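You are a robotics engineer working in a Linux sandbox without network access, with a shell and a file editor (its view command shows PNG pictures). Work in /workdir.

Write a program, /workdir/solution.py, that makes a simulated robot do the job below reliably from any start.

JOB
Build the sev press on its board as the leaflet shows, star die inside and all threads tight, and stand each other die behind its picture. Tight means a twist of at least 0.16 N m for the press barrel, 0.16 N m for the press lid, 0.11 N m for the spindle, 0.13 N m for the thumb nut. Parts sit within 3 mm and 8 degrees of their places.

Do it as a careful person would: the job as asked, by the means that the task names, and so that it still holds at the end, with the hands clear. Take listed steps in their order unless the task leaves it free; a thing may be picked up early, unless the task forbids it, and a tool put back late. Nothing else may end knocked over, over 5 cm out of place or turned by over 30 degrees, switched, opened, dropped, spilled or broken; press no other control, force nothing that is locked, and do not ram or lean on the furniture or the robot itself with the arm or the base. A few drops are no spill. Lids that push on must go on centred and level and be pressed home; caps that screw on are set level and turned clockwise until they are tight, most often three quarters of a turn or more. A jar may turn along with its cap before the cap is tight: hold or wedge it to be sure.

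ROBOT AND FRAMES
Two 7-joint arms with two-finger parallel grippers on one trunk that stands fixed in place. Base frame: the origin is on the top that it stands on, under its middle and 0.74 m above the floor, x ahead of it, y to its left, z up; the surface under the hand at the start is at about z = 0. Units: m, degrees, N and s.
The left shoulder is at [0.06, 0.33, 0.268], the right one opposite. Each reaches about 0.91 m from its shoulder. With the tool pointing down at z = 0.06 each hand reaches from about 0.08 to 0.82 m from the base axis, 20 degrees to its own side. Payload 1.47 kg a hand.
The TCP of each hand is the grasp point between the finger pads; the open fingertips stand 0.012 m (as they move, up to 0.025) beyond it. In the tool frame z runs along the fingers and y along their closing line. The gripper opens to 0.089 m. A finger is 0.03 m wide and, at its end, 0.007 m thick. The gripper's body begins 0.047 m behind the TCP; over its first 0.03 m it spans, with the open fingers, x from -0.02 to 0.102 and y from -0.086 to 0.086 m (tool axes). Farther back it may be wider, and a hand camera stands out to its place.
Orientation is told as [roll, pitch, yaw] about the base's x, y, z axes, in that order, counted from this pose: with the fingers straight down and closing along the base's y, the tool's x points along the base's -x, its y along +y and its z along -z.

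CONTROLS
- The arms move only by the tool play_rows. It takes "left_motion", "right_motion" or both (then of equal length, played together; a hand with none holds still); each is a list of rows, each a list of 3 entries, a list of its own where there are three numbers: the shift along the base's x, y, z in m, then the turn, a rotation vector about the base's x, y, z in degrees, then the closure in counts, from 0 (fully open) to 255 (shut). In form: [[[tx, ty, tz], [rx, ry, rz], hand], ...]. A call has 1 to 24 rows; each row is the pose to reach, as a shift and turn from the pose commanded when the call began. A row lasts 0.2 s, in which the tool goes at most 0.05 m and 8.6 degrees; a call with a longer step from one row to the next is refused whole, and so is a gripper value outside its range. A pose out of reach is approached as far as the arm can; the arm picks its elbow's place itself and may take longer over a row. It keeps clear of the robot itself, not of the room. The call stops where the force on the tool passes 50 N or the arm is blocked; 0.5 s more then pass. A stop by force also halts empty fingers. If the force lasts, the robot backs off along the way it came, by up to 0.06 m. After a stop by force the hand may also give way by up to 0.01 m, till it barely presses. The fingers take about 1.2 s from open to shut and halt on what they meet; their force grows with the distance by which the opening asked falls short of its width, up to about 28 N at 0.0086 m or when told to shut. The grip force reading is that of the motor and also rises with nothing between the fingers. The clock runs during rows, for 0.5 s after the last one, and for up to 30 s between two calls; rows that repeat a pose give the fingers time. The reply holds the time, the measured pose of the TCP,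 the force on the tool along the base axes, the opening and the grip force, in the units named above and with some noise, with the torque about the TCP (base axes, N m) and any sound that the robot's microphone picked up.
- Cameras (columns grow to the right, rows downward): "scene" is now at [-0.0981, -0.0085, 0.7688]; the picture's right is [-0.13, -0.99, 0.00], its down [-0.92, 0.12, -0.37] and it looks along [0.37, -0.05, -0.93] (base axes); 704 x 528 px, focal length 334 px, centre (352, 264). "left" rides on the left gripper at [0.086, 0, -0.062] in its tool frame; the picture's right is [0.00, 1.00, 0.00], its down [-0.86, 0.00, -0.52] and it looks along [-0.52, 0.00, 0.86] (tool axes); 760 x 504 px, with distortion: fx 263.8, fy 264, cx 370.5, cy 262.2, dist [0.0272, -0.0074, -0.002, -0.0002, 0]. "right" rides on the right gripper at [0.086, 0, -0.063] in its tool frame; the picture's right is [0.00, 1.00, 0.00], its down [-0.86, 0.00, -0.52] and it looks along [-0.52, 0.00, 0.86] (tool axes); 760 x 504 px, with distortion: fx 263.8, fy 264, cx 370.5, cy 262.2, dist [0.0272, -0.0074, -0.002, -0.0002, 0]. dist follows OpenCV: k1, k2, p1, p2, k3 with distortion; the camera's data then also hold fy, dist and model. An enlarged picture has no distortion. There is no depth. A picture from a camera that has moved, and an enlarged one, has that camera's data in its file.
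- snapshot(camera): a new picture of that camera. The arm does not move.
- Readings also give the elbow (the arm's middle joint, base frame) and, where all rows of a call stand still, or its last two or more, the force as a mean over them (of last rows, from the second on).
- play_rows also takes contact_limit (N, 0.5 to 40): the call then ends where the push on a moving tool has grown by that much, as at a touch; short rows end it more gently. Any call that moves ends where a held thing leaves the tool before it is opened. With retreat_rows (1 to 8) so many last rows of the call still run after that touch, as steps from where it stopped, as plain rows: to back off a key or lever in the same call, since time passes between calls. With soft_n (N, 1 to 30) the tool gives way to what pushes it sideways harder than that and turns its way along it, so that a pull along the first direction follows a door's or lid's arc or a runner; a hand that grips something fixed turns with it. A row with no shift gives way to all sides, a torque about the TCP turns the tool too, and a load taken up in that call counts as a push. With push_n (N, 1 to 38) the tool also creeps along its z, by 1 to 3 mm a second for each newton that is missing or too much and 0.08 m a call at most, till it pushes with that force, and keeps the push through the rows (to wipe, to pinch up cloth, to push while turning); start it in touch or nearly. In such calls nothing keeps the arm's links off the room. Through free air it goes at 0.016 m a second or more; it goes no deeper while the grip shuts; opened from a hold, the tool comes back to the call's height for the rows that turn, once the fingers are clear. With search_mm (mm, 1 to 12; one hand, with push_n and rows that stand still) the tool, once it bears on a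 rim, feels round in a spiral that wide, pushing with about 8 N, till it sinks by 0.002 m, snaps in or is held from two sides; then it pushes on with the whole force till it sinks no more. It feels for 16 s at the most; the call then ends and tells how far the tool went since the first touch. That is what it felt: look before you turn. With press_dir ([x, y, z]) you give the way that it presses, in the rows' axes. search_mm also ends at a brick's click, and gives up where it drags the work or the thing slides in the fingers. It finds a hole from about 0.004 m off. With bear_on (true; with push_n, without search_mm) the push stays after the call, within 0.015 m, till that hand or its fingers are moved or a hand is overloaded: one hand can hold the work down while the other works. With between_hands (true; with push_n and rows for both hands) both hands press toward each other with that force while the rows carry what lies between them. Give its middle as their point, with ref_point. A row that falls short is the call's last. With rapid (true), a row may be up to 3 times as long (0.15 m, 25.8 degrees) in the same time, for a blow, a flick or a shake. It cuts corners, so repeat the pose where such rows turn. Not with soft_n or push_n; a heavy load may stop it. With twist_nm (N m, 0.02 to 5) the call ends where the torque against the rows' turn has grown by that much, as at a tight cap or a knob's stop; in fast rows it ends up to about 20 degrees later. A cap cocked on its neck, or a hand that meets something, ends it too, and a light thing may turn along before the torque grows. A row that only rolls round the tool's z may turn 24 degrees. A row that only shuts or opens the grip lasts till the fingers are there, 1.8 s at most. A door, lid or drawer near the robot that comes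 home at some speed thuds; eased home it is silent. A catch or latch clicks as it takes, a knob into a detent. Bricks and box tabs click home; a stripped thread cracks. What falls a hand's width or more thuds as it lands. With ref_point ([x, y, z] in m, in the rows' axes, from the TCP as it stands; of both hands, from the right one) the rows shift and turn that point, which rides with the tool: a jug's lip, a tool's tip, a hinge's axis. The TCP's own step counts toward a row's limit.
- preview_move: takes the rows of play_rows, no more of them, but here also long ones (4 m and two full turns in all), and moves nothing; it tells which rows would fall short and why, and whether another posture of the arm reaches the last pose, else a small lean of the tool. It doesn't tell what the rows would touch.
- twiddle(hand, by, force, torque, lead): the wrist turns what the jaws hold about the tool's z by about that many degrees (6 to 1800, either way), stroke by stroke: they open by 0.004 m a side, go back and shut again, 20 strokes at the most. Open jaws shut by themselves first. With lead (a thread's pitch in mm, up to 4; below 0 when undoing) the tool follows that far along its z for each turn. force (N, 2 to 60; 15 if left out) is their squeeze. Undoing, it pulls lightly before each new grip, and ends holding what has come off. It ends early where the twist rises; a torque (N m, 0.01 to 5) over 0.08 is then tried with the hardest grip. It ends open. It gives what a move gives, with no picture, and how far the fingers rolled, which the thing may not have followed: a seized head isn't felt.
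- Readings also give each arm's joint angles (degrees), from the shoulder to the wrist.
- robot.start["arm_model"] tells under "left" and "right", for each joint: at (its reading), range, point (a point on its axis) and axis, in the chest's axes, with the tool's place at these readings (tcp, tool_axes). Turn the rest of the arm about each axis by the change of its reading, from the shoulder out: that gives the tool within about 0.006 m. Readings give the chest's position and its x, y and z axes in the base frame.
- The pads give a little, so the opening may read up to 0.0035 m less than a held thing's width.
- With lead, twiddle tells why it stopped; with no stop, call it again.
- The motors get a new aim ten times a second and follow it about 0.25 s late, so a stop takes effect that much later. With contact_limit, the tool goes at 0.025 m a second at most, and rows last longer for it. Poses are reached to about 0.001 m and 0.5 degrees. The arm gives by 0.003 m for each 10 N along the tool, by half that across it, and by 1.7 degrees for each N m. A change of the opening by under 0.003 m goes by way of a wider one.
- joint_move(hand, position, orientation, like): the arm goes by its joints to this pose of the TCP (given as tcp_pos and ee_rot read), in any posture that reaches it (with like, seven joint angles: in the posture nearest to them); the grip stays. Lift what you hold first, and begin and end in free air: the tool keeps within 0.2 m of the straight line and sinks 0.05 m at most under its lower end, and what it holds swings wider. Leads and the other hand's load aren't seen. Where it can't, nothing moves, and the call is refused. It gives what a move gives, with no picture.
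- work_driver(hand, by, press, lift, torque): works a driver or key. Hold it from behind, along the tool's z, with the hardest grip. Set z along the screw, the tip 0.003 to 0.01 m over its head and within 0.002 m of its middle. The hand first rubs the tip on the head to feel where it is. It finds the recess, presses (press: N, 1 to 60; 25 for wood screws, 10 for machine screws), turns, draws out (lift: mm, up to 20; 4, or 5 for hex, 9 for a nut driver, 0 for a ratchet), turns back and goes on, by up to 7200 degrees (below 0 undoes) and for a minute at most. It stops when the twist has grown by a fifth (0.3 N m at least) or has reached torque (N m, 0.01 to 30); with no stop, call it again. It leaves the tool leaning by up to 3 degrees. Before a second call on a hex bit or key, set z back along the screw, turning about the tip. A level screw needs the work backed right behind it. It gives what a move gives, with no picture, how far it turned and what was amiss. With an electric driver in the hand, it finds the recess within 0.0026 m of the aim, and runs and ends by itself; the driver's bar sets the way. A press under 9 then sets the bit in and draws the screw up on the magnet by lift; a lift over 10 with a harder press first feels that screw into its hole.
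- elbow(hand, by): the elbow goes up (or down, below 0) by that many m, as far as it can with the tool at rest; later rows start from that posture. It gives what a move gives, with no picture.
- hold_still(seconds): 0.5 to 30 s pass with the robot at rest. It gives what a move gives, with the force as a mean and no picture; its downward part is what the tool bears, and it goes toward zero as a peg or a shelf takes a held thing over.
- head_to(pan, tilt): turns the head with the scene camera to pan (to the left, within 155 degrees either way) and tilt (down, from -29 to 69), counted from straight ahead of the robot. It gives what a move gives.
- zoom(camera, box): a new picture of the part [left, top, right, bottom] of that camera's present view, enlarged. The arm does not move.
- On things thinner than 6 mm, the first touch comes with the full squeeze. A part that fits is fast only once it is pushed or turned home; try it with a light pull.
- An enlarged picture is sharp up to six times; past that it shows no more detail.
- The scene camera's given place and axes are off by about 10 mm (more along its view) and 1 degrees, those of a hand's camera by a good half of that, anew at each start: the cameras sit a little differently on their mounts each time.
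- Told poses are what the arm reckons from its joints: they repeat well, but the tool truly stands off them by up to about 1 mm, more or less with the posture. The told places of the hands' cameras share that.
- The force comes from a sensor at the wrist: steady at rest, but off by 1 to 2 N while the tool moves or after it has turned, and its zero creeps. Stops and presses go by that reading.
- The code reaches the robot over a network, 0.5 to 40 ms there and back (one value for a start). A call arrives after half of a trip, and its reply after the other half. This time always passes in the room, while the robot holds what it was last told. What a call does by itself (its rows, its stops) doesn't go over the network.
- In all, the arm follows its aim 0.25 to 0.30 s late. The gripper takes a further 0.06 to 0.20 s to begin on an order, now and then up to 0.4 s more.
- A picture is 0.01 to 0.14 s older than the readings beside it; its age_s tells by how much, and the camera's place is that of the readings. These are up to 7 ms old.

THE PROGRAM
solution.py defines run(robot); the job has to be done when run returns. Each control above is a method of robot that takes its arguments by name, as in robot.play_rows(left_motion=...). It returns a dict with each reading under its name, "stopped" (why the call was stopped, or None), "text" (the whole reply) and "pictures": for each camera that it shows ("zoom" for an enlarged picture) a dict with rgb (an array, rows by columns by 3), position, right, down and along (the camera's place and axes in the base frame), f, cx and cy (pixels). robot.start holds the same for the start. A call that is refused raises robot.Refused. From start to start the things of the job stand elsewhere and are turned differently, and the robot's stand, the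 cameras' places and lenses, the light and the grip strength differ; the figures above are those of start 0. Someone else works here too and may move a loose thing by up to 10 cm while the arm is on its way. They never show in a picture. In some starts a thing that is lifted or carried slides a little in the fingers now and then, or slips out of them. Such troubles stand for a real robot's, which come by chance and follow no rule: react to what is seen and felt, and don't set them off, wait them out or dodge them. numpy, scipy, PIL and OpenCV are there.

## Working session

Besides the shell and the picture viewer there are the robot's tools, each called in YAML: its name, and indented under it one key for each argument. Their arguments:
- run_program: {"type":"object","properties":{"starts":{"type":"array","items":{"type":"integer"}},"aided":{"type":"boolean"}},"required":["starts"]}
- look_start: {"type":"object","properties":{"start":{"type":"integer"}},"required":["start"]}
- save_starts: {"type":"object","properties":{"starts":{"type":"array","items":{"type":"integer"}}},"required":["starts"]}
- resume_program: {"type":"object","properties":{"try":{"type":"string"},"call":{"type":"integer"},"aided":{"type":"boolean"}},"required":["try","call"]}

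Start 0 reads:
clock: 0.0
left_tcp_pos: [0.4595, 0.0543, 0.3441]
left_ee_rot: [0.0, 0.0, 0.0]
left_contact_force: [0.0, 0.0, 0.0]
left_ft_torque: [0.0, 0.0, 0.0]
left_grip_width: 0.0888
left_gripper_force: 0.1
left_joint angles: [29.4, 1.4, 5.3, 96.2, -0.1, 82.4, -145.3]
left_elbow: [0.1089, 0.2969, 0.56]
right_tcp_pos: [0.4277, -0.3448, 0.2491]
right_ee_rot: [0.0, 0.1, 0.1]
right_contact_force: [0.0, 0.0, 0.0]
right_ft_torque: [0.0, 0.0, 0.0]
right_grip_width: 0.0888
right_gripper_force: 0.2
right_joint angles: [69.7, -44.2, -56.6, 131.3, -36.3, 79.4, -150.1]
right_elbow: [0.0382, -0.517, 0.4982]
chest position: [0.0, -0.0, 0.2679]
chest axes: [[1.0, 0.0004, 0.0], [-0.0004, 1.0, 0.0], [0.0, 0.0, 1.0]]
head pan, tilt: [-7.7, 68.1]
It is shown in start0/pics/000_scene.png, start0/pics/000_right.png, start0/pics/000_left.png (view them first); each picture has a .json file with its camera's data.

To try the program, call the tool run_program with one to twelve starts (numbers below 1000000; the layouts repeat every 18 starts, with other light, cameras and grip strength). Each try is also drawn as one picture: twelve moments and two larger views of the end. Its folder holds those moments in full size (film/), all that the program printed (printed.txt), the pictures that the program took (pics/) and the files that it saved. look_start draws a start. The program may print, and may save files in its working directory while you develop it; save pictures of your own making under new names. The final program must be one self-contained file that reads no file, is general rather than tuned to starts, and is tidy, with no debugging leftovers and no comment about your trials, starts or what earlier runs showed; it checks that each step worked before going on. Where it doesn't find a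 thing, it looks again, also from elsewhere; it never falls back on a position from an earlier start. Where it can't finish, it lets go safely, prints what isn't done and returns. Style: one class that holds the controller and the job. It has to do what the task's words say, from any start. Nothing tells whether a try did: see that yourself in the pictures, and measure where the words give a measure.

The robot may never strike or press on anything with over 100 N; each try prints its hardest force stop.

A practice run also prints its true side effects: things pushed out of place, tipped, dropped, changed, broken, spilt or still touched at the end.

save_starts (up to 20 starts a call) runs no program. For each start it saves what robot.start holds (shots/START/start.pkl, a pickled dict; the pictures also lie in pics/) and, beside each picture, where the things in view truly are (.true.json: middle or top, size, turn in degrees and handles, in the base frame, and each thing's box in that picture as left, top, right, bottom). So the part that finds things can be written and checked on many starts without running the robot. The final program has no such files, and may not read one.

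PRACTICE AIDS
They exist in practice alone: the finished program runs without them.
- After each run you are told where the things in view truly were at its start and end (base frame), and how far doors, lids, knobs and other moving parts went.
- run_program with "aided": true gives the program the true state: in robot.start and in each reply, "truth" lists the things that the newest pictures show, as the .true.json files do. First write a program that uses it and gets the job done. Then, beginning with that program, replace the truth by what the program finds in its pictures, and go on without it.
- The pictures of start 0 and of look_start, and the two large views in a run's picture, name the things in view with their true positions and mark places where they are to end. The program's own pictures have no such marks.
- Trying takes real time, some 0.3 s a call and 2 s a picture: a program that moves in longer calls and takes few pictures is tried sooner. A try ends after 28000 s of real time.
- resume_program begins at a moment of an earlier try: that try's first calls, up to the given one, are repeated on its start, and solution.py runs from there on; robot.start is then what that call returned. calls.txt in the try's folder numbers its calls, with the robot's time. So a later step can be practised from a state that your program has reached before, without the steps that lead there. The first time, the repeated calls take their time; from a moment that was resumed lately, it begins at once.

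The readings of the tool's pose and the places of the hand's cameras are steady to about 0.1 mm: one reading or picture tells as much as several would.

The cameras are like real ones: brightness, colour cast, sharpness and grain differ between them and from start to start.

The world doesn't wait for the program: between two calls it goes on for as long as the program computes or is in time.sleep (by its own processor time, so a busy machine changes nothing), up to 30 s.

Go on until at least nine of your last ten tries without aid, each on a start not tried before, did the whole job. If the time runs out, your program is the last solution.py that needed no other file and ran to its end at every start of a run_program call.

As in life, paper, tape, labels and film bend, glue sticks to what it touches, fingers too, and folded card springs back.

```bash
cd /workdir; ls -laR . | head -50; cat start0/pics/*.json; nproc; free -g; python3 -V; pip list 2>/dev/null
```

```text
.:
total 16
drwxr-xr-x  4 agent agent 4096 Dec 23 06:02 .
drwxr-xr-x 22 root  root  4096 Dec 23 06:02 ..
drwxr-xr-x  2 agent agent 4096 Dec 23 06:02 pics
drwxr-xr-x  3 agent agent 4096 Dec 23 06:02 start0

./pics:
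total 8
drwxr-xr-x 2 agent agent 4096 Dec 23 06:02 .
drwxr-xr-x 4 agent agent 4096 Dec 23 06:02 ..

./start0:
total 12
drwxr-xr-x 3 agent agent 4096 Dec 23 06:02 .
drwxr-xr-x 4 agent agent 4096 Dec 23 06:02 ..
drwxr-xr-x 2 agent agent 4096 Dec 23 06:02 pics

./start0/pics:
total 1392
drwxr-xr-x 2 agent agent   4096 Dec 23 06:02 .
drwxr-xr-x 3 agent agent   4096 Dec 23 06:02 ..
-rw-r--r-- 1 agent agent    275 Jan  1  1970 000_left.json
-rw-r--r-- 1 agent agent 482043 Jan  1  1970 000_left.png
-rw-r--r-- 1 agent agent    277 Jan  1  1970 000_right.json
-rw-r--r-- 1 agent agent 444470 Jan  1  1970 000_right.png
-rw-r--r-- 1 agent agent    197 Jan  1  1970 000_scene.json
-rw-r--r-- 1 agent agent 474736 Jan  1  1970 000_scene.png
{"position": [0.3743, 0.0548, 0.4058], "right": [0.0009, 1.0, -0.0001], "down": [0.8556, -0.0006, 0.5175], "along": [0.5175, -0.0005, -0.8556], "f": 263.8, "cx": 370.5, "cy": 262.2, "fy": 264.0, "dist": [0.0272, -0.0074, -0.002, -0.0002, 0], "model": "radial", "age_s": 0.04}{"position": [0.3418, -0.3443, 0.3124], "right": [-0.0006, 1.0, -0.0009], "down": [0.8561, 0.0009, 0.5167], "along": [0.5168, -0.0004, -0.8561], "f": 263.8, "cx": 370.5, "cy": 262.2, "fy": 264.0, "dist": [0.0272, -0.0074, -0.002, -0.0002, 0], "model": "radial", "age_s": 0.024}{"position": [-0.0981, -0.0085, 0.7688], "right": [-0.1338, -0.991, 0.0], "down": [-0.9193, 0.1242, -0.3734], "along": [0.3701, -0.05, -0.9277], "f": 334.2, "cx": 352.0, "cy": 264.0, "age_s": 0.04}2
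               total        used        free      shared  buff/cache   available
Mem:               3           0           3           0           0           3
Swap:              0           0           0
Python 3.13.15
```

View /workdir/start0/pics/000_scene.png

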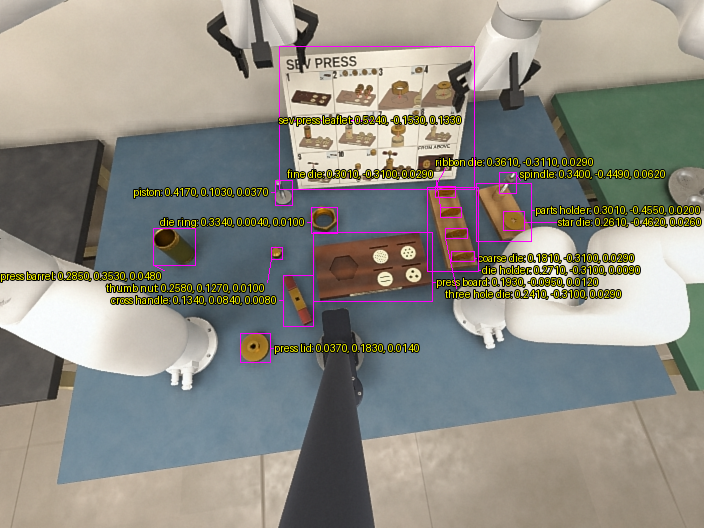

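View /workdir/start0/pics/000_right.png

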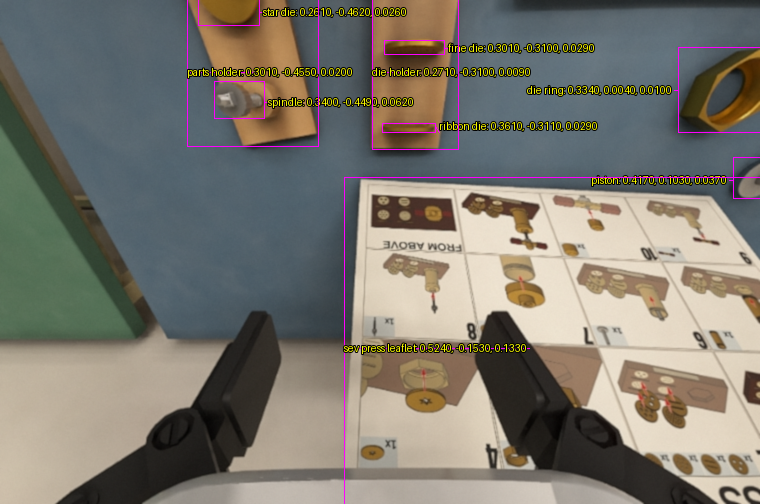

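View /workdir/start0/pics/000_left.png

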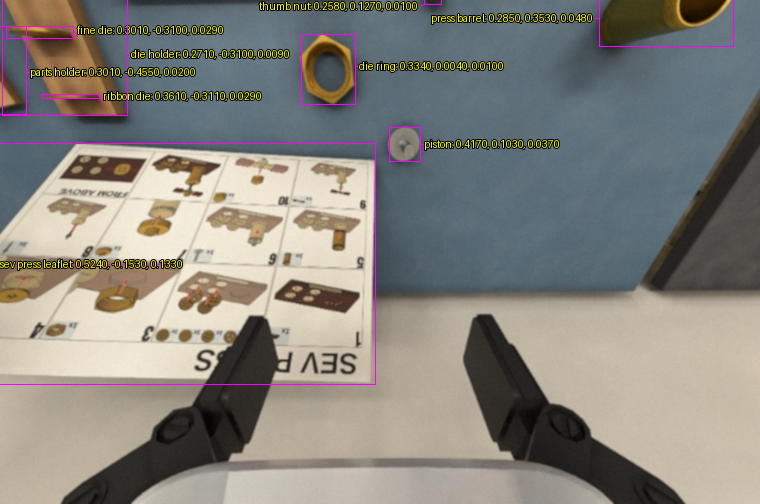

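save_starts:
  starts: [0,1,2,3,4,5,6,7,8,9,10,11,12,13,14,15,16,17]

```text
shots/0: start.pkl, pics/000_scene.true.json, pics/000_right.true.json, pics/000_left.true.json
shots/1: start.pkl, pics/000_scene.true.json, pics/000_right.true.json, pics/000_left.true.json
shots/2: start.pkl, pics/000_scene.true.json, pics/000_right.true.json, pics/000_left.true.json
shots/3: start.pkl, pics/000_scene.true.json, pics/000_right.true.json, pics/000_left.true.json
shots/4: start.pkl, pics/000_scene.true.json, pics/000_right.true.json, pics/000_left.true.json
shots/5: start.pkl, pics/000_scene.true.json, pics/000_right.true.json, pics/000_left.true.json
shots/6: start.pkl, pics/000_scene.true.json, pics/000_right.true.json, pics/000_left.true.json
shots/7: start.pkl, pics/000_scene.true.json, pics/000_right.true.json, pics/000_left.true.json
shots/8: start.pkl, pics/000_scene.true.json, pics/000_right.true.json, pics/000_left.true.json
shots/9: start.pkl, pics/000_scene.true.json, pics/000_right.true.json, pics/000_left.true.json
shots/10: start.pkl, pics/000_scene.true.json, pics/000_right.true.json, pics/000_left.true.json
shots/11: start.pkl, pics/000_scene.true.json, pics/000_right.true.json, pics/000_left.true.json
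shots/12: start.pkl, pics/000_scene.true.json, pics/000_right.true.json, pics/000_left.true.json
shots/13: start.pkl, pics/000_scene.true.json, pics/000_right.true.json, pics/000_left.true.json
shots/14: start.pkl, pics/000_scene.true.json, pics/000_right.true.json, pics/000_left.true.json
shots/15: start.pkl, pics/000_scene.true.json, pics/000_right.true.json, pics/000_left.true.json
shots/16: start.pkl, pics/000_scene.true.json, pics/000_right.true.json, pics/000_left.true.json
shots/17: start.pkl, pics/000_scene.true.json, pics/000_right.true.json, pics/000_left.true.json
```

```bash
cd /workdir; cat > solution.py <<'E'
def run(robot):
    print({k:v for k,v in robot.start.items() if k!='pictures'})
    for box in ([270,40,480,198],[280,55,385,134],[370,50,475,129],[280,115,385,194],[370,110,475,189],[305,215,445,320],[420,165,560,270],[230,170,350,260],[225,270,345,370],[130,200,230,275]):
        r=robot.zoom(camera='scene',box=box)
        print(r['text'])
    print(dir(robot))
E
```

```text
(no output)
```

run_program:
  starts: [0]
  aided: true

```text
start 0: the program ran to its end; ended at 0 s after 10 calls; force stops 0; side effects: none; picture: runs/002_start0/film.png
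truly, at the start (base frame, m): press board middle [0.193, -0.095, 0.012], turned -89.0 degrees; die ring middle [0.334, 0.004, 0.01], turned -114.0 degrees; fine die middle [0.301, -0.31, 0.029], turned -90.0 degrees; coarse die middle [0.181, -0.31, 0.029], turned -90.0 degrees; ribbon die middle [0.361, -0.311, 0.029], turned -90.0 degrees; three hole die middle [0.241, -0.31, 0.029], turned -90.0 degrees; star die middle [0.261, -0.462, 0.026], turned -81.0 degrees; piston middle [0.417, 0.103, 0.037], turned 88.0 degrees; cross handle middle [0.134, 0.084, 0.008], turned 19.0 degrees; press barrel middle [0.285, 0.353, 0.048], turned 51.0 degrees; press lid middle [0.037, 0.183, 0.014], turned 149.0 degrees; spindle middle [0.34, -0.449, 0.062], turned -81.0 degrees; thumb nut middle [0.258, 0.127, 0.01], turned -106.0 degrees; sev press leaflet middle [0.524, -0.153, 0.133], turned -93.0 degrees; die holder middle [0.271, -0.31, 0.009], turned -90.0 degrees; parts holder middle [0.301, -0.455, 0.02], turned -81.0 degrees
truly, at the end (base frame, m): press board middle [0.193, -0.095, 0.012], turned -89.0 degrees; die ring middle [0.334, 0.004, 0.01], turned -114.0 degrees; fine die middle [0.301, -0.31, 0.029], turned -90.0 degrees; coarse die middle [0.181, -0.31, 0.029], turned -90.0 degrees; ribbon die middle [0.361, -0.311, 0.029], turned -90.0 degrees; three hole die middle [0.241, -0.31, 0.029], turned -90.0 degrees; star die middle [0.261, -0.462, 0.026], turned -81.0 degrees; piston middle [0.417, 0.103, 0.037], turned 88.0 degrees; cross handle middle [0.134, 0.084, 0.008], turned 19.0 degrees; press barrel middle [0.285, 0.353, 0.048], turned 51.0 degrees; press lid middle [0.037, 0.183, 0.014], turned 149.0 degrees; spindle middle [0.34, -0.449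, 0.062], turned -81.0 degrees; thumb nut middle [0.258, 0.127, 0.01], turned -106.0 degrees; sev press leaflet middle [0.524, -0.153, 0.133], turned -93.0 degrees; die holder middle [0.271, -0.31, 0.009], turned -90.0 degrees; parts holder middle [0.301, -0.455, 0.02], turned -81.0 degrees
], 'size': [0.08, 0.15, 0.04], 'yaw': -81.0, 'tilt': 0, 'foot_top_z': [0.0, 0.04]}], 'arm_model': {'left': {'at': [29.41, 1.43, 5.3, 96.22, -0.14, 82.37, -145.26], 'range': [[-175.0, 175.0], [-116.0, 118.0], [-175.0, 175.0], [-3.0, 181.0], [-175.0, 175.0], [-95.0, 178.0], [-175.0, 175.0]], 'point': [[0.06, 0.33, 0.0], [0.06, 0.33, 0.0], [0.0664, 0.3264, 0.2929], [0.1095, 0.2965, 0.2916], [0.3971, 0.0974, 0.3229], [0.3971, 0.0974, 0.3229], [0.4595, 0.0541, 0.2259]], 'axis': [[0.0, 0.0, -1.0], [0.4911, 0.8711, 0.0], [-0.0217, 0.0122, -0.9997], [0.5695, 0.822, -0.0023], [-0.8146, 0.5646, 0.133], [0.5697, 0.8218, 0.0001], [0.0, -0.0002, 1.0]], 'slides': [False, False, False, False, False, False, False], 'tcp': [0.4595, 0.0542, 0.0761], 'tool_axes': [[-1.0, -0.0001, 0.0], [-0.0001, 1.0, 0.0002], [0.0, 0.0002, -1.0]]}, 'right': {'at': [69.67, -44.17, -56.64, 131.31, -36.31, 79.37, -150.08], 'range': [[-175.0, 175.0], [-116.0, 118.0], [-175.0, 175.0], [-3.0, 181.0], [-175.0, 175.0], [-95.0, 178.0], [-175.0, 175.0]], 'point': [[0.06, -0.33, 0.0], [0.06, -0.33, 0.0], [-0.0109, -0.5214, 0.2102], [0.0374, -0.5172, 0.2303], [0.3619, -0.3829, 0.2281], [0.3619, -0.3829, 0.2281], [0.4276, -0.345, 0.131]], 'axis': [[0.0, 0.0, 1.0], [-0.9377, 0.3474, 0.0], [-0.242, -0.6534, 0.7173], [-0.3076, 0.7528, 0.5819], [0.851, 0.4912, -0.1857], [-0.4999, 0.8661, 0.0002], [-0.0012, -0.0005, -1.0]], 'slides': [False, False, False, False, False, False, False], 'tcp': [0.4274, -0.3451, -0.0188], 'tool_axes': [[-1.0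, -0.0014, 0.0012], [-0.0014, 1.0, -0.0005], [-0.0012, -0.0005, -1.0]]}}}
3.34 times; it has an f, cx and cy of its own
6.68 times; it has an f, cx and cy of its own
6.68 times; it has an f, cx and cy of its own
6.68 times; it has an f, cx and cy of its own
6.68 times; it has an f, cx and cy of its own
5.03 times; it has an f, cx and cy of its own
5.03 times; it has an f, cx and cy of its own
5.87 times; it has an f, cx and cy of its own
5.28 times; it has an f, cx and cy of its own
7.04 times; it has an f, cx and cy of its own
['Refused', '__class__', '__delattr__', '__dict__', '__dir__', '__doc__', '__eq__', '__firstlineno__', '__format__', '__ge__', '__getattr__', '__getattribute__', '__getstate__', '__gt__', '__hash__', '__init__', '__init_subclass__', '__le__', '__lt__', '__module__', '__ne__', '__new__', '__reduce__', '__reduce_ex__', '__repr__', '__setattr__', '__sizeof__', '__static_attributes__', '__str__', '__subclasshook__', '__weakref__', '_answer', '_n', 'start']
```

```bash
cd /workdir; ls -R runs | head -60; cat shots/0/pics/000_scene.true.json | python3 -c "
import json,sys
d=json.load(sys.stdin)
for x in (d if isinstance(d,list) else d.items()): print(x)"; cat runs/002_start0/calls.txt; python3 -c "
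import numpy,scipy,cv2,PIL;print(numpy.__version__,scipy.__version__,cv2.__version__,PIL.__version__)"; python3 -c "help('modules')" 2>/dev/null | tail -80
```

```text
runs:
002_start0

runs/002_start0:
calls.txt
film
film.png
pics
printed.txt
solution.py

runs/002_start0/film:
00_0s.png
01_0s.png
02_0s.png
03_0s.png
04_0s.png
05_0s.png
06_0s.png
07_0s.png
08_0s.png
09_0s.png
10_0s.png
11_0s.png

runs/002_start0/pics:
000_left.json
000_left.png
000_right.json
000_right.png
000_scene.json
000_scene.png
001_zoom.json
001_zoom.png
002_zoom.json
002_zoom.png
003_zoom.json
003_zoom.png
004_zoom.json
004_zoom.png
005_zoom.json
005_zoom.png
006_zoom.json
006_zoom.png
007_zoom.json
007_zoom.png
008_zoom.json
008_zoom.png
009_zoom.json
009_zoom.png
010_zoom.json
010_zoom.png
('time_s', 0.0)
('things', [{'name': 'press board', 'centre': [0.193, -0.095, 0.012], 'size': [0.26, 0.13, 0.024], 'yaw': -89.0, 'tilt': 0, 'foot_top_z': [0.0, 0.024], 'box': [313, 232, 432, 301]}, {'name': 'die ring', 'centre': [0.334, 0.004, 0.01], 'size': [0.068, 0.059, 0.02], 'yaw': -114.0, 'tilt': 0, 'foot_top_z': [0.0, 0.02], 'box': [311, 207, 337, 233]}, {'name': 'fine die', 'centre': [0.301, -0.31, 0.029], 'size': [0.051, 0.003, 0.05], 'yaw': -90.0, 'tilt': 0, 'foot_top_z': [0.004, 0.054], 'box': [440, 207, 461, 217]}, {'name': 'coarse die', 'centre': [0.181, -0.31, 0.029], 'size': [0.051, 0.003, 0.05], 'yaw': -90.0, 'tilt': 0, 'foot_top_z': [0.004, 0.055], 'box': [451, 251, 474, 261]}, {'name': 'ribbon die', 'centre': [0.361, -0.311, 0.029], 'size': [0.051, 0.003, 0.051], 'yaw': -90.0, 'tilt': 0, 'foot_top_z': [0.004, 0.055], 'box': [435, 186, 455, 197]}, {'name': 'three hole die', 'centre': [0.241, -0.31, 0.029], 'size': [0.051, 0.003, 0.051], 'yaw': -90.0, 'tilt': 0, 'foot_top_z': [0.004, 0.055],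 'box': [445, 228, 467, 238]}, {'name': 'star die', 'centre': [0.261, -0.462, 0.026], 'size': [0.051, 0.051, 0.003], 'yaw': -81.0, 'tilt': 0, 'foot_top_z': [0.024, 0.027], 'box': [503, 211, 524, 230]}, {'name': 'piston', 'centre': [0.417, 0.103, 0.037], 'size': [0.044, 0.044, 0.073], 'yaw': 88.0, 'tilt': 0, 'foot_top_z': [0.0, 0.073], 'box': [275, 180, 292, 205]}, {'name': 'cross handle', 'centre': [0.134, 0.084, 0.008], 'size': [0.124, 0.022, 0.016], 'yaw': 19.0, 'tilt': 0, 'foot_top_z': [0.0, 0.016], 'box': [283, 275, 313, 326]}, {'name': 'press barrel', 'centre': [0.285, 0.353, 0.048], 'size': [0.052, 0.052, 0.095], 'yaw': 51.0, 'tilt': 0, 'foot_top_z': [0.0, 0.095], 'box': [153, 228, 195, 265]}, {'name': 'press lid', 'centre': [0.037, 0.183, 0.014], 'size': [0.06, 0.06, 0.028], 'yaw': 149.0, 'tilt': 0, 'foot_top_z': [0.0, 0.028], 'box': [240, 333, 270, 362]}, {'name': 'spindle', 'centre': [0.34, -0.449, 0.062], 'size': [0.022, 0.022, 0.1], 'yaw': -81.0, 'tilt': 0, 'foot_top_z': [0.012, 0.112], 'box': [499, 172, 516, 193]}, {'name': 'thumb nut', 'centre': [0.258, 0.127, 0.01], 'size': [0.025, 0.025, 0.02], 'yaw': -106.0, 'tilt': 0, 'foot_top_z': [0.0, 0.02], 'box': [271, 247, 282, 259]}, {'name': 'sev press leaflet', 'centre': [0.524, -0.153, 0.133], 'size': [0.42, 0.193, 0.265], 'yaw': -93.0, 'tilt': 0, 'foot_top_z': [0.0, 0.265], 'box': [279, 46, 474, 189]}, {'name': 'die holder', 'centre': [0.271, -0.31, 0.009], 'size': [0.07, 0.22, 0.018], 'yaw': -90.0, 'tilt': 0, 'foot_top_z': [0.0, 0.018], 'box': [427, 187, 478, 271]}, {'name': 'parts holder', 'centre': [0.301, -0.455, 0.02], 'size': [0.08, 0.15, 0.04], 'yaw': -81.0, 'tilt': 0, 'foot_top_z': [0.0, 0.04], 'box': [476, 183, 531, 241]}])
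1 0.1 s zoom
2 0.1 s zoom
3 0.1 s zoom
4 0.1 s zoom
5 0.1 s zoom
6 0.2 s zoom
7 0.2 s zoom
8 0.2 s zoom
9 0.2 s zoom
10 0.3 s zoom
2.3.5 1.16.1 4.12.0 12.3.0
__hello__           _struct             fsspec              sched
__phello__          _suggestions        ftplib              scipy
_abc                _symtable           functools           secrets
_aix_support        _sysconfig          gc                  select
_android_support    _sysconfigdata__linux_x86_64-linux-gnu genericpath         selectors
_apple_support      _testbuffer         getopt              shelve
_ast                _testcapi           getpass             shlex
_asyncio            _testclinic         gettext             shutil
_bisect             _testclinic_limited glfw                signal
_blake2             _testexternalinspection glob                site
_bz2                _testimportmultiple graphlib            smtplib
_codecs             _testinternalcapi   grp                 socket
_codecs_cn          _testlimitedcapi    gzip                socketserver
_codecs_hk          _testmultiphase     hashlib             solution
_codecs_iso2022     _testsinglephase    heapq               sqlite3
_codecs_jp          _thread             hmac                sre_compile
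_codecs_kr          _threading_local    html                sre_constants
_codecs_tw          _tokenize           http                sre_parse
_collections        _tracemalloc        idlelib             ssl
_collections_abc    _typing             imaplib             stat
_colorize           _uuid               importlib           statistics
_compat_pickle      _warnings           importlib_resources string
_compression        _weakref            inspect             stringprep
_contextvars        _weakrefset         io                  struct
_csv                _xxtestfuzz         ipaddress           subprocess
_ctypes             _zoneinfo           itertools           symtable
_ctypes_test        abc                 json                sys
_curses             absl                keyword             sysconfig
_curses_panel       antigravity         linecache           syslog
_datetime           argparse            locale              tabnanny
_dbm                array               logging             tarfile
_decimal            ast                 lzma                tempfile
_elementtree        asyncio             mailbox             termios
_functools          atexit              marshal             test
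_gdbm               base64              math                textwrap
_hashlib            bdb                 mimetypes           this
_heapq              binascii            mmap                threading
_imp                bisect              modulefinder        time
_interpchannels     builtins            mujoco              timeit
_interpqueues       bz2                 multiprocessing     tkinter
_interpreters       cProfile            netrc               token
_io                 calendar            ntpath              tokenize
_ios_support        cmath               nturl2path          tomllib
_json               cmd                 numbers             trace
_locale             code                numpy               traceback
_lsprof             codecs              opcode              tracemalloc
_lzma               codeop              operator            tty
_markupbase         collections         optparse            turtle
_md5                colorsys            os                  turtledemo
_multibytecodec     compileall          pathlib             types
_multiprocessing    concurrent          pdb                 typing
_opcode             configparser        pickle              typing_extensions
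_opcode_metadata    contextlib          pickletools         unicodedata
_operator           contextvars         pkgutil             unittest
_osx_support        copy                platform            urllib
_pickle             copyreg             plistlib            uuid
_posixshmem         csv                 poplib              venv
_posixsubprocess    ctypes              posix               warnings
_py_abc             curses              posixpath           wave
_pydatetime         cv2                 pprint              weakref
_pydecimal          dataclasses         profile             webbrowser
_pyio               datetime            pstats              wsgiref
_pylong             dbm                 pty                 xml
_pyrepl             decimal             pwd                 xmlrpc
_queue              difflib             py_compile          xxlimited
_random             dis                 pyclbr              xxlimited_35
_sha1               doctest             pydoc               xxsubtype
_sha2               email               pydoc_data          zipapp
_sha3               encodings           pyexpat             zipfile
_signal             ensurepip           queue               zipimport
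_sitebuiltins       enum                quopri              zipp
_socket             errno               random              zlib
_sqlite3            etils               re                  zoneinfo
_sre                faulthandler        readline            
_ssl                fcntl               reprlib             
_stat               filecmp             resource            

Enter any module name to get more help.  Or, type "modules spam" to search
for modules whose name or summary contain the string "spam".
```

View /workdir/runs/002_start0/pics/001_zoom.png

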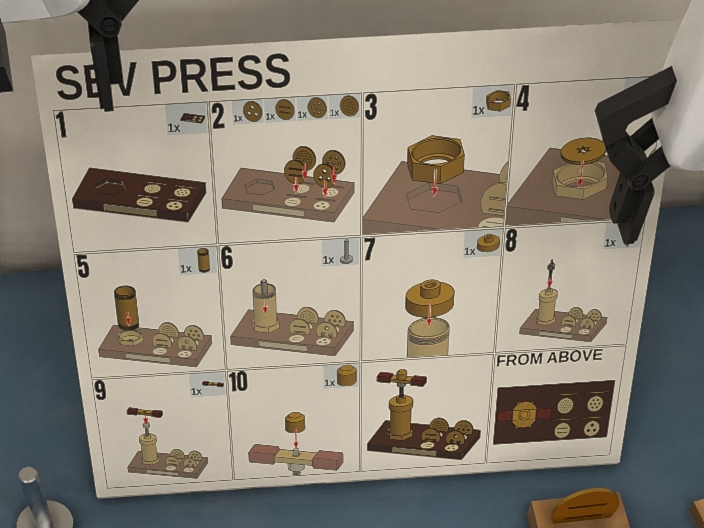

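View /workdir/runs/002_start0/pics/006_zoom.png

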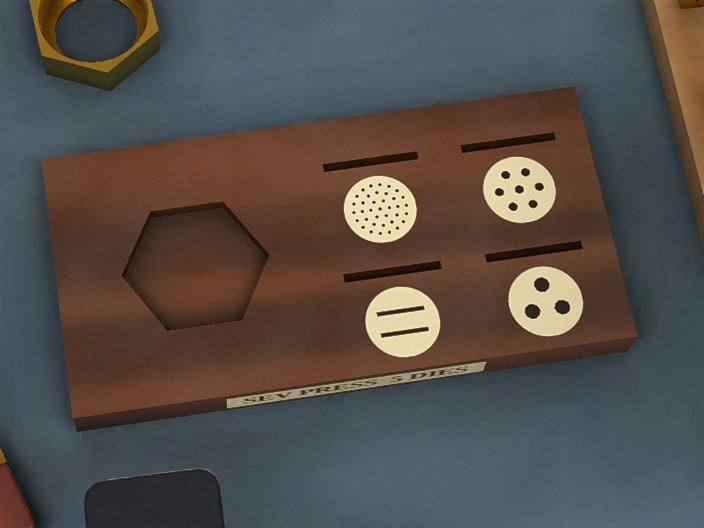

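```bash
cd /workdir; python3 - <<'E'
from PIL import Image
p='runs/002_start0/pics/'
def mont(ns,out):
    ims=[Image.open(p+'%03d_zoom.png'%n) for n in ns]
    w,h=ims[0].size
    m=Image.new('RGB',(2*w,2*h))
    for i,im in enumerate(ims): m.paste(im,((i%2)*w,(i//2)*h))
    m.save(out)
mont([2,3,4,5],'pics/leaf.png'); mont([7,8,9,10],'pics/parts.png')
E
```

```text
(no output)
```

View /workdir/pics/leaf.png

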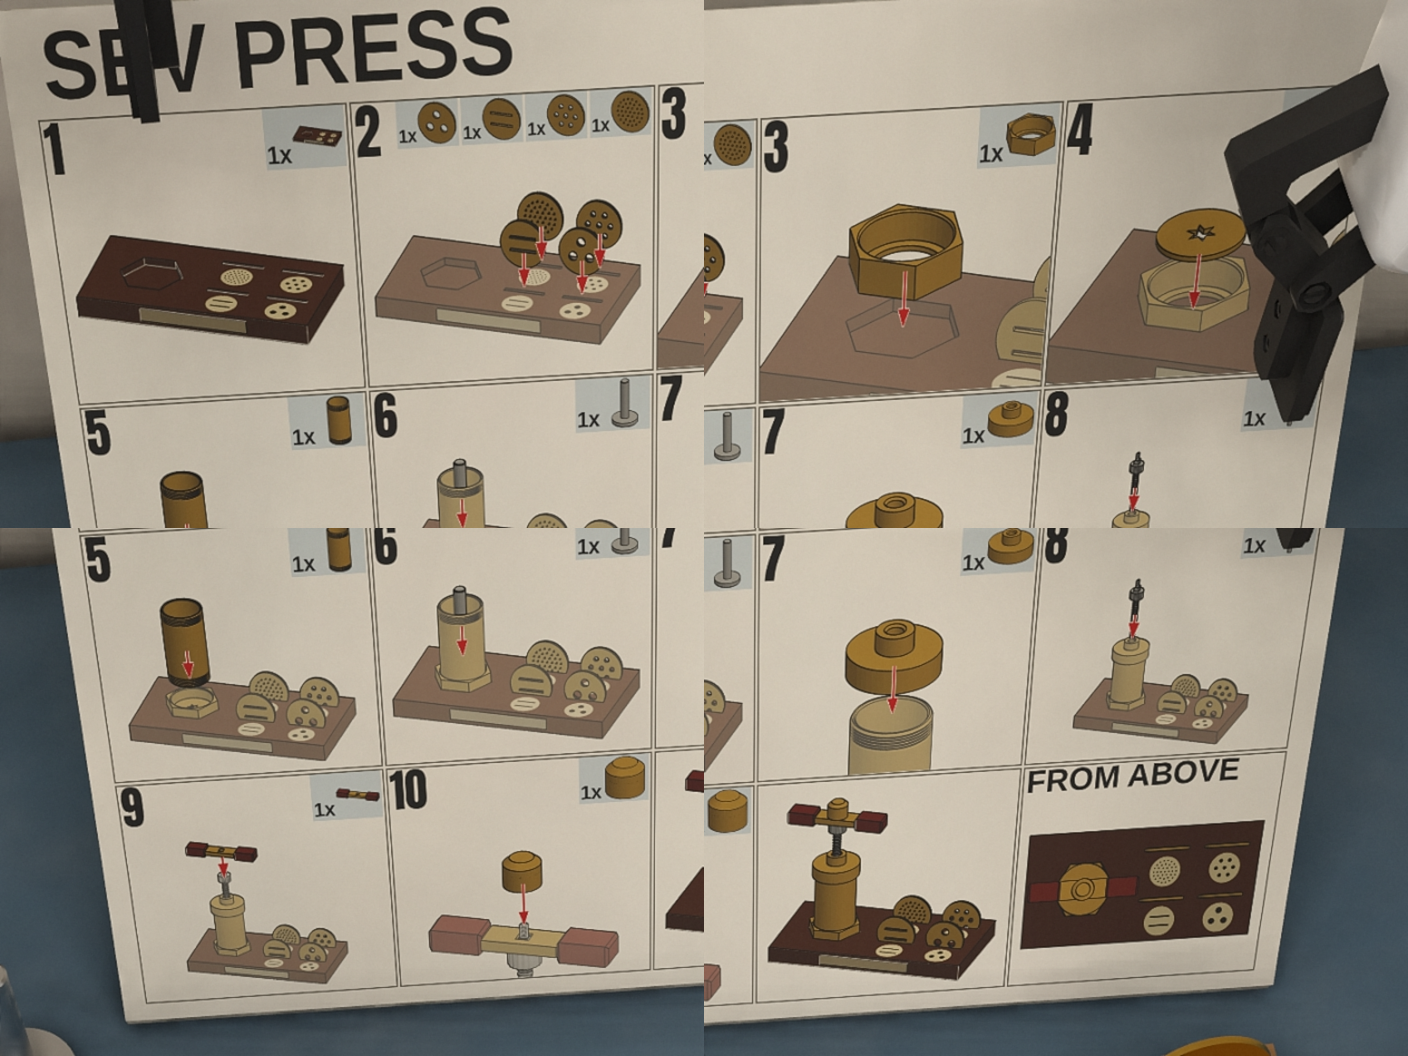

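View /workdir/pics/parts.png

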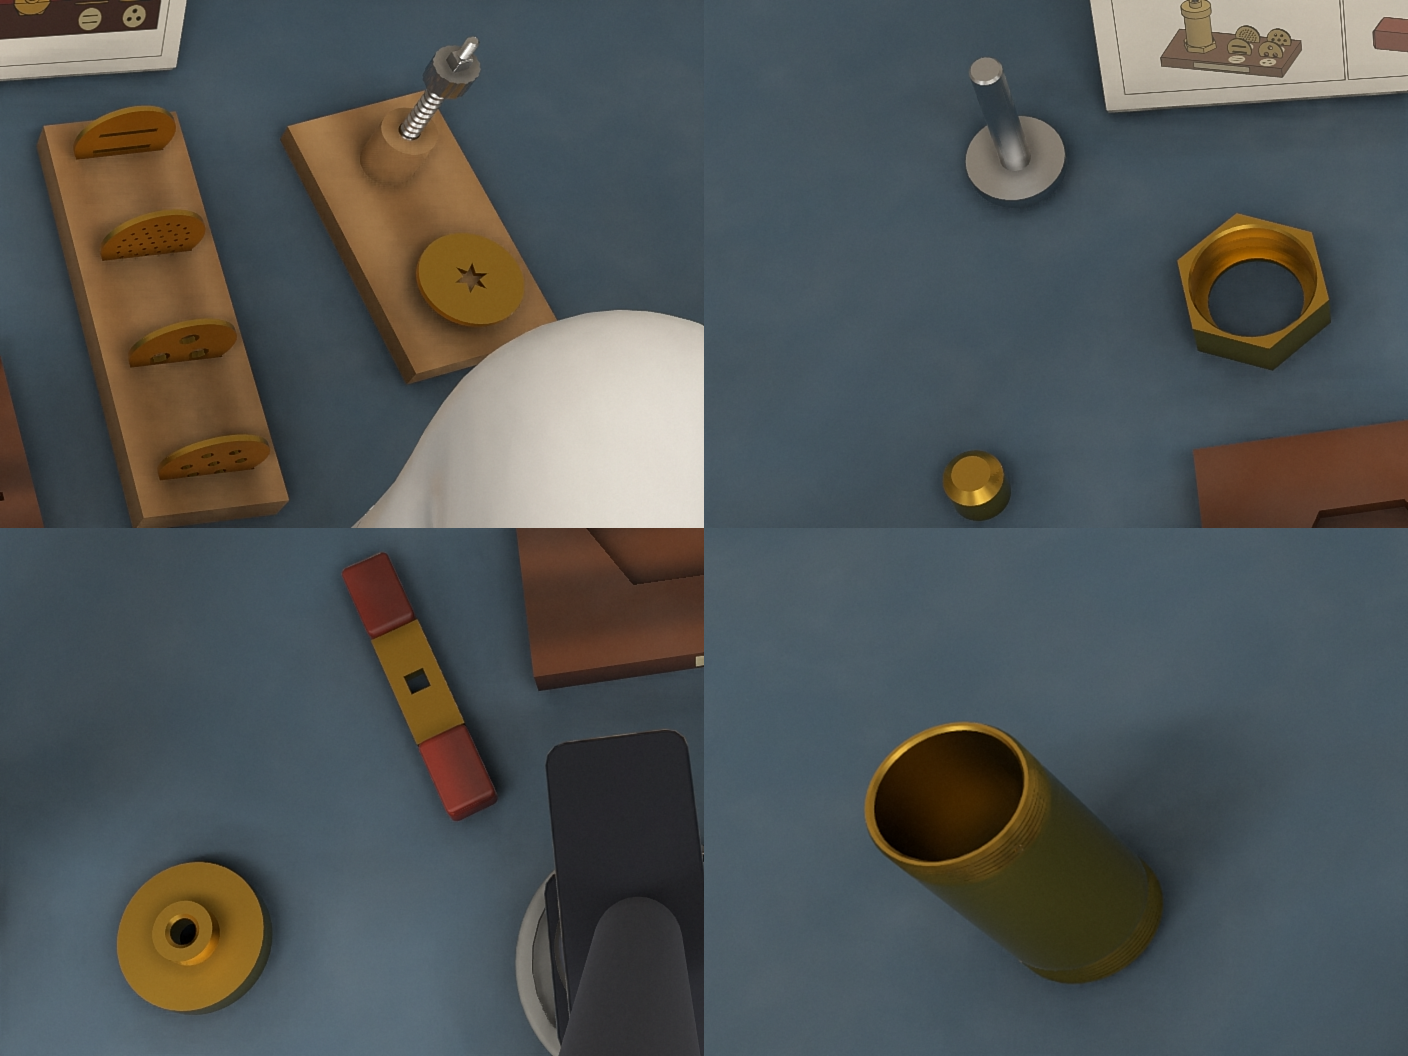

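```bash
cd /workdir; python3 - <<'E'
from PIL import Image
import json,pickle
for k in range(3):
    m=Image.new('RGB',(704*2,400*3))
    for i in range(6):
        s=k*6+i
        im=Image.open(f'shots/{s}/pics/000_scene.png').crop((0,20,704,420))
        m.paste(im,((i%2)*704,(i//2)*400))
    m.save(f'pics/lay{k}.png')
for s in range(18):
    d=json.load(open(f'shots/{s}/pics/000_scene.true.json'))['things']
    st=pickle.load(open(f'shots/{s}/start.pkl','rb'))
    print(s, st['left_tcp_pos'],st['right_tcp_pos'],st['head pan, tilt'],st['chest position'],st['pictures']['scene']['position'])
    print('   ','; '.join(f"{t['name']} {t['centre'][0]:.3f},{t['centre'][1]:.3f} {t['yaw']:.0f}"+(f" T{t['tilt']}" if t['tilt'] else '') for t in d))
E
```

```text
0 [0.4595, 0.0543, 0.3441] [0.4277, -0.3448, 0.2491] [-7.7, 68.1] [0.0, -0.0, 0.2679] [-0.0981 -0.0085  0.7688]
    press board 0.193,-0.095 -89; die ring 0.334,0.004 -114; fine die 0.301,-0.310 -90; coarse die 0.181,-0.310 -90; ribbon die 0.361,-0.311 -90; three hole die 0.241,-0.310 -90; star die 0.261,-0.462 -81; piston 0.417,0.103 88; cross handle 0.134,0.084 19; press barrel 0.285,0.353 51; press lid 0.037,0.183 149; spindle 0.340,-0.449 -81; thumb nut 0.258,0.127 -106; sev press leaflet 0.524,-0.153 -93; die holder 0.271,-0.310 -90; parts holder 0.301,-0.455 -81
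1 [0.3784, 0.2668, 0.352] [0.383, -0.0815, 0.293] [5.5, 63.0] [-0.0, -0.0001, 0.2682] [-0.0904  0.0067  0.7746]
    press board 0.297,0.061 -95; die ring 0.325,0.349 -50; fine die 0.346,-0.154 -101; coarse die 0.228,-0.131 -101; ribbon die 0.405,-0.165 -101; three hole die 0.287,-0.142 -101; star die 0.289,-0.321 -67; piston 0.301,0.254 -69; cross handle 0.462,0.169 51; press barrel 0.143,0.224 -127; press lid 0.290,0.523 -83; spindle 0.362,-0.290 -67; thumb nut 0.507,0.418 -147; die holder 0.316,-0.148 -101; parts holder 0.326,-0.305 -67; sev press leaflet 0.641,0.106 -93
2 [0.3722, 0.1234, 0.3165] [0.4056, -0.2224, 0.2774] [-5.8, 63.8] [0.0001, -0.0001, 0.2678] [-0.0914 -0.007   0.7738]
    press board 0.311,0.012 -112; die ring 0.298,0.338 -17; fine die 0.340,-0.215 -66; coarse die 0.231,-0.264 -66; ribbon die 0.395,-0.190 -66; three hole die 0.286,-0.240 -66; star die 0.260,-0.363 -94; piston 0.147,0.216 174; cross handle 0.324,0.195 3; press barrel 0.487,0.343 177; press lid 0.497,0.040 83; spindle 0.340,-0.368 -94; thumb nut 0.257,0.253 160; die holder 0.313,-0.227 -66; parts holder 0.300,-0.366 -94; sev press leaflet 0.658,0.003 -94
3 [0.4597, -0.0474, 0.2224] [0.4337, -0.4721, 0.2537] [-9.1, 64.3] [0.0, 0.0, 0.2681] [-0.0928 -0.0107  0.7731]
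    press board 0.350,-0.127 -94; die ring 0.484,0.241 98; fine die 0.302,-0.323 -85; coarse die 0.183,-0.333 -85; ribbon die 0.362,-0.318 -85; three hole die 0.242,-0.328 -85; piston 0.232,-0.103 9; cross handle 0.356,0.159 -88; press barrel 0.133,0.091 77; press lid 0.225,0.246 118; thumb nut 0.253,0.107 -166; sev press leaflet 0.551,-0.120 -94; parts holder 0.218,-0.468 -82; die holder 0.272,-0.326 -85
4 [0.3948, 0.2412, 0.3242] [0.3829, -0.0834, 0.3481] [12.4, 60.0] [-0.0, 0.0001, 0.2682] [-0.0875  0.016   0.7785]
    press board 0.306,0.065 -97; die ring 0.448,0.078 -179; fine die 0.417,-0.139 -97; coarse die 0.298,-0.125 -97; ribbon die 0.477,-0.147 -97; three hole die 0.358,-0.132 -97; star die 0.294,-0.277 -95; piston 0.371,0.518 -129; cross handle 0.422,0.245 8; press barrel 0.268,0.340 169; press lid 0.359,0.343 128; spindle 0.373,-0.283 -95; thumb nut 0.204,0.335 -54; die holder 0.388,-0.136 -97; sev press leaflet 0.639,0.177 -94; parts holder 0.333,-0.280 -95
5 [0.3863, -0.0635, 0.3342] [0.1859, -0.71, 0.2737] [-15.2, 62.6] [0.0001, -0.0001, 0.2681] [-0.0919 -0.0185  0.7752]
    press board 0.365,-0.197 -96; die ring 0.137,0.146 -53; fine die 0.383,-0.430 -77; coarse die 0.266,-0.456 -77; ribbon die 0.442,-0.416 -77; three hole die 0.325,-0.443 -77; star die 0.435,-0.569 -91; piston 0.233,-0.121 -57; cross handle 0.464,0.046 161; press barrel 0.097,0.016 -48; press lid 0.323,0.153 74; spindle 0.515,-0.570 -91; thumb nut 0.220,-0.014 161; sev press leaflet 0.646,-0.267 -96; die holder 0.354,-0.436 -77; parts holder 0.475,-0.570 -91
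6 [0.3752, 0.1132, 0.3373] [0.4533, -0.2906, 0.2649] [9.2, 63.6] [-0.0001, 0.0, 0.2681] [-0.0918  0.0111  0.774 ]
    press board 0.218,-0.030 -93; die ring 0.378,0.315 5; fine die 0.318,-0.218 -88; coarse die 0.198,-0.222 -88; ribbon die 0.378,-0.216 -88; three hole die 0.258,-0.220 -88; star die 0.199,-0.329 -97; piston 0.354,-0.042 77; cross handle 0.366,0.192 -134; press barrel 0.167,0.222 13; press lid 0.189,0.448 -103; spindle 0.278,-0.338 -97; thumb nut 0.189,0.289 -9; sev press leaflet 0.541,-0.137 -97; die holder 0.288,-0.219 -88; parts holder 0.238,-0.333 -97
7 [0.4416, 0.1393, 0.2738] [0.3979, -0.2366, 0.3235] [-6.2, 58.7] [0.0001, -0.0002, 0.2682] [-0.0844 -0.0081  0.7802]
    press board 0.311,-0.025 -107; die ring 0.370,0.386 0; fine die 0.336,-0.253 -89; coarse die 0.216,-0.255 -89; ribbon die 0.396,-0.251 -89; three hole die 0.276,-0.254 -89; star die 0.238,-0.380 -117; piston 0.582,0.170 140; cross handle 0.459,-0.029 96; press barrel 0.562,0.314 -84; press lid 0.325,0.199 113; spindle 0.309,-0.417 -117; thumb nut 0.275,0.270 169; die holder 0.306,-0.253 -89; sev press leaflet 0.618,-0.095 -86; parts holder 0.274,-0.398 -117
8 [0.3728, 0.1209, 0.3093] [0.401, -0.2315, 0.2715] [-2.5, 63.0] [-0.0, 0.0003, 0.268] [-0.0902 -0.003   0.7746]
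    press board 0.344,-0.026 98; die ring 0.120,0.198 42; fine die 0.395,-0.236 -76; coarse die 0.279,-0.265 -76; ribbon die 0.453,-0.222 -76; three hole die 0.337,-0.250 -76; star die 0.294,-0.379 -104; piston 0.191,-0.111 64; cross handle 0.205,0.117 95; press barrel 0.481,-0.052 -67; press lid 0.361,0.187 -92; spindle 0.372,-0.399 -104; thumb nut 0.479,0.340 -167; die holder 0.366,-0.243 -76; parts holder 0.333,-0.389 -104; sev press leaflet 0.648,0.042 -96
9 [0.4097, 0.2149, 0.3155] [0.369, -0.131, 0.3152] [8.7, 60.6] [-0.0, -0.0001, 0.2679] [-0.0874  0.0111  0.7778]
    press board 0.338,0.070 -90; die ring 0.400,0.498 -136; fine die 0.324,-0.154 -101; coarse die 0.207,-0.131 -101; ribbon die 0.383,-0.166 -101; three hole die 0.265,-0.142 -101; star die 0.238,-0.319 -63; piston 0.206,0.202 172; cross handle 0.270,0.328 -45; press barrel 0.469,0.110 -22; press lid 0.375,0.298 171; spindle 0.309,-0.283 -63; thumb nut 0.395,0.396 -170; die holder 0.295,-0.148 -101; sev press leaflet 0.628,0.157 -87; parts holder 0.273,-0.301 -63
10 [0.4508, 0.1049, 0.2714] [0.3337, -0.2048, 0.3519] [-3.7, 64.4] [-0.0, -0.0, 0.2681] [-0.0922 -0.0044  0.773 ]
    press board 0.265,-0.089 -89; die ring 0.389,0.121 -24; fine die 0.300,-0.294 -93; coarse die 0.180,-0.287 -93; ribbon die 0.360,-0.297 -93; three hole die 0.240,-0.290 -93; star die 0.247,-0.428 -75; piston 0.122,-0.079 81; cross handle 0.397,-0.029 -112; press barrel 0.382,0.248 152; press lid 0.228,0.212 -158; spindle 0.324,-0.407 -75; thumb nut 0.425,0.353 55; sev press leaflet 0.602,-0.019 -94; die holder 0.270,-0.292 -93; parts holder 0.286,-0.417 -75
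11 [0.4474, 0.3211, 0.2865] [0.3848, -0.0733, 0.3241] [8.6, 60.3] [0.0001, 0.0, 0.268] [-0.0871  0.011   0.7781]
    press board 0.310,0.077 -94; die ring 0.279,0.510 166; fine die 0.333,-0.156 -87; coarse die 0.213,-0.162 -87; ribbon die 0.393,-0.153 -87; three hole die 0.273,-0.159 -87; star die 0.227,-0.274 -116; piston 0.365,0.413 32; cross handle 0.493,-0.021 82; press barrel 0.367,0.282 159; press lid 0.498,0.377 92; spindle 0.298,-0.310 -116; thumb nut 0.268,0.256 127; die holder 0.303,-0.158 -87; sev press leaflet 0.660,0.105 -88; parts holder 0.263,-0.292 -116
12 [0.4282, 0.1753, 0.2889] [0.424, -0.1856, 0.3142] [2.2, 61.0] [-0.0001, -0.0001, 0.268] [-0.0872  0.0028  0.7772]
    press board 0.339,-0.027 -89; die ring 0.188,-0.083 -88; fine die 0.432,-0.258 -89; coarse die 0.312,-0.259 -89; ribbon die 0.492,-0.258 -89; three hole die 0.372,-0.259 -89; star die 0.328,-0.359 -105; piston 0.485,-0.097 -37; cross handle 0.391,0.195 -112; press barrel 0.483,0.143 -7; press lid 0.159,0.197 123; spindle 0.406,-0.380 -105; thumb nut 0.273,0.392 -100; die holder 0.402,-0.259 -89; parts holder 0.367,-0.370 -105; sev press leaflet 0.658,-0.026 -93
13 [0.4621, -0.0286, 0.3365] [0.3786, -0.4601, 0.3535] [-3.7, 61.0] [-0.0001, 0.0001, 0.2679] [-0.0874 -0.0047  0.7772]
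    press board 0.299,-0.092 -95; die ring 0.152,0.213 -25; fine die 0.324,-0.297 -93; coarse die 0.204,-0.290 -93; ribbon die 0.384,-0.301 -93; three hole die 0.264,-0.294 -93; star die 0.308,-0.429 -82; piston 0.307,0.245 142; cross handle 0.584,0.229 155; press barrel 0.451,-0.093 123; press lid 0.275,0.130 136; spindle 0.387,-0.417 -82; thumb nut 0.466,0.024 22; sev press leaflet 0.617,-0.112 -95; parts holder 0.347,-0.423 -82; die holder 0.294,-0.296 -93
14 [0.3756, 0.11, 0.3035] [0.5006, -0.2834, 0.2522] [4.2, 62.0] [-0.0001, -0.0, 0.268] [-0.0887  0.0051  0.776 ]
    press board 0.323,-0.063 8; die ring 0.406,0.126 -8; fine die 0.277,-0.206 -93; coarse die 0.157,-0.199 -93; ribbon die 0.337,-0.210 -93; three hole die 0.217,-0.203 -93; star die 0.366,-0.371 -79; piston 0.176,0.165 -43; cross handle 0.280,0.109 89; press barrel 0.281,0.386 -96; press lid 0.396,0.247 -158; spindle 0.444,-0.355 -79; thumb nut 0.485,0.110 135; parts holder 0.405,-0.363 -79; sev press leaflet 0.652,-0.098 -91; die holder 0.247,-0.205 -93
15 [0.3992, 0.2344, 0.3323] [0.3823, -0.0831, 0.2867] [12.9, 59.4] [0.0002, 0.0001, 0.2681] [-0.0868  0.0168  0.7793]
    press board 0.328,0.104 -91; die ring 0.367,0.528 -133; fine die 0.320,-0.097 -75; coarse die 0.204,-0.128 -75; ribbon die 0.378,-0.082 -75; three hole die 0.262,-0.113 -75; star die 0.334,-0.281 -86; piston 0.454,0.213 -16; cross handle 0.495,0.436 -169; press barrel 0.266,0.323 93; press lid 0.388,0.308 -172; spindle 0.414,-0.276 -86; thumb nut 0.181,0.173 11; die holder 0.291,-0.105 -75; parts holder 0.374,-0.278 -86; sev press leaflet 0.653,0.112 -85
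16 [0.4626, 0.0038, 0.3276] [0.3489, -0.4615, 0.3526] [-5.7, 63.7] [0.0001, -0.0001, 0.2679] [-0.0913 -0.007   0.774 ]
    press board 0.326,-0.118 -79; die ring 0.316,0.297 -145; fine die 0.393,-0.339 -81; coarse die 0.275,-0.359 -81; ribbon die 0.453,-0.329 -81; three hole die 0.334,-0.349 -81; star die 0.232,-0.480 -100; piston 0.307,0.171 -3; cross handle 0.472,0.075 -74; press barrel 0.155,0.192 -82; press lid 0.158,0.073 159; spindle 0.311,-0.494 -100; thumb nut 0.326,0.083 -68; parts holder 0.271,-0.487 -100; die holder 0.364,-0.344 -81; sev press leaflet 0.617,-0.226 -83
17 [0.3979, 0.2368, 0.2923] [0.3821, -0.085, 0.3116] [-0.3, 66.7] [0.0001, 0.0001, 0.2679] [-9.540e-02 -4.000e-04  7.705e-01]
    press board 0.236,0.018 -92; die ring 0.002,0.126 -170; fine die 0.306,-0.185 -84; coarse die 0.186,-0.197 -84; ribbon die 0.366,-0.180 -84; three hole die 0.246,-0.191 -84; star die 0.322,-0.340 -77; piston 0.354,-0.019 -68; cross handle 0.376,0.156 -45; press barrel 0.365,0.361 110; press lid 0.174,0.251 12; spindle 0.400,-0.322 -77; thumb nut 0.234,0.347 113; sev press leaflet 0.571,-0.010 -90; die holder 0.276,-0.188 -84; parts holder 0.361,-0.331 -77
```

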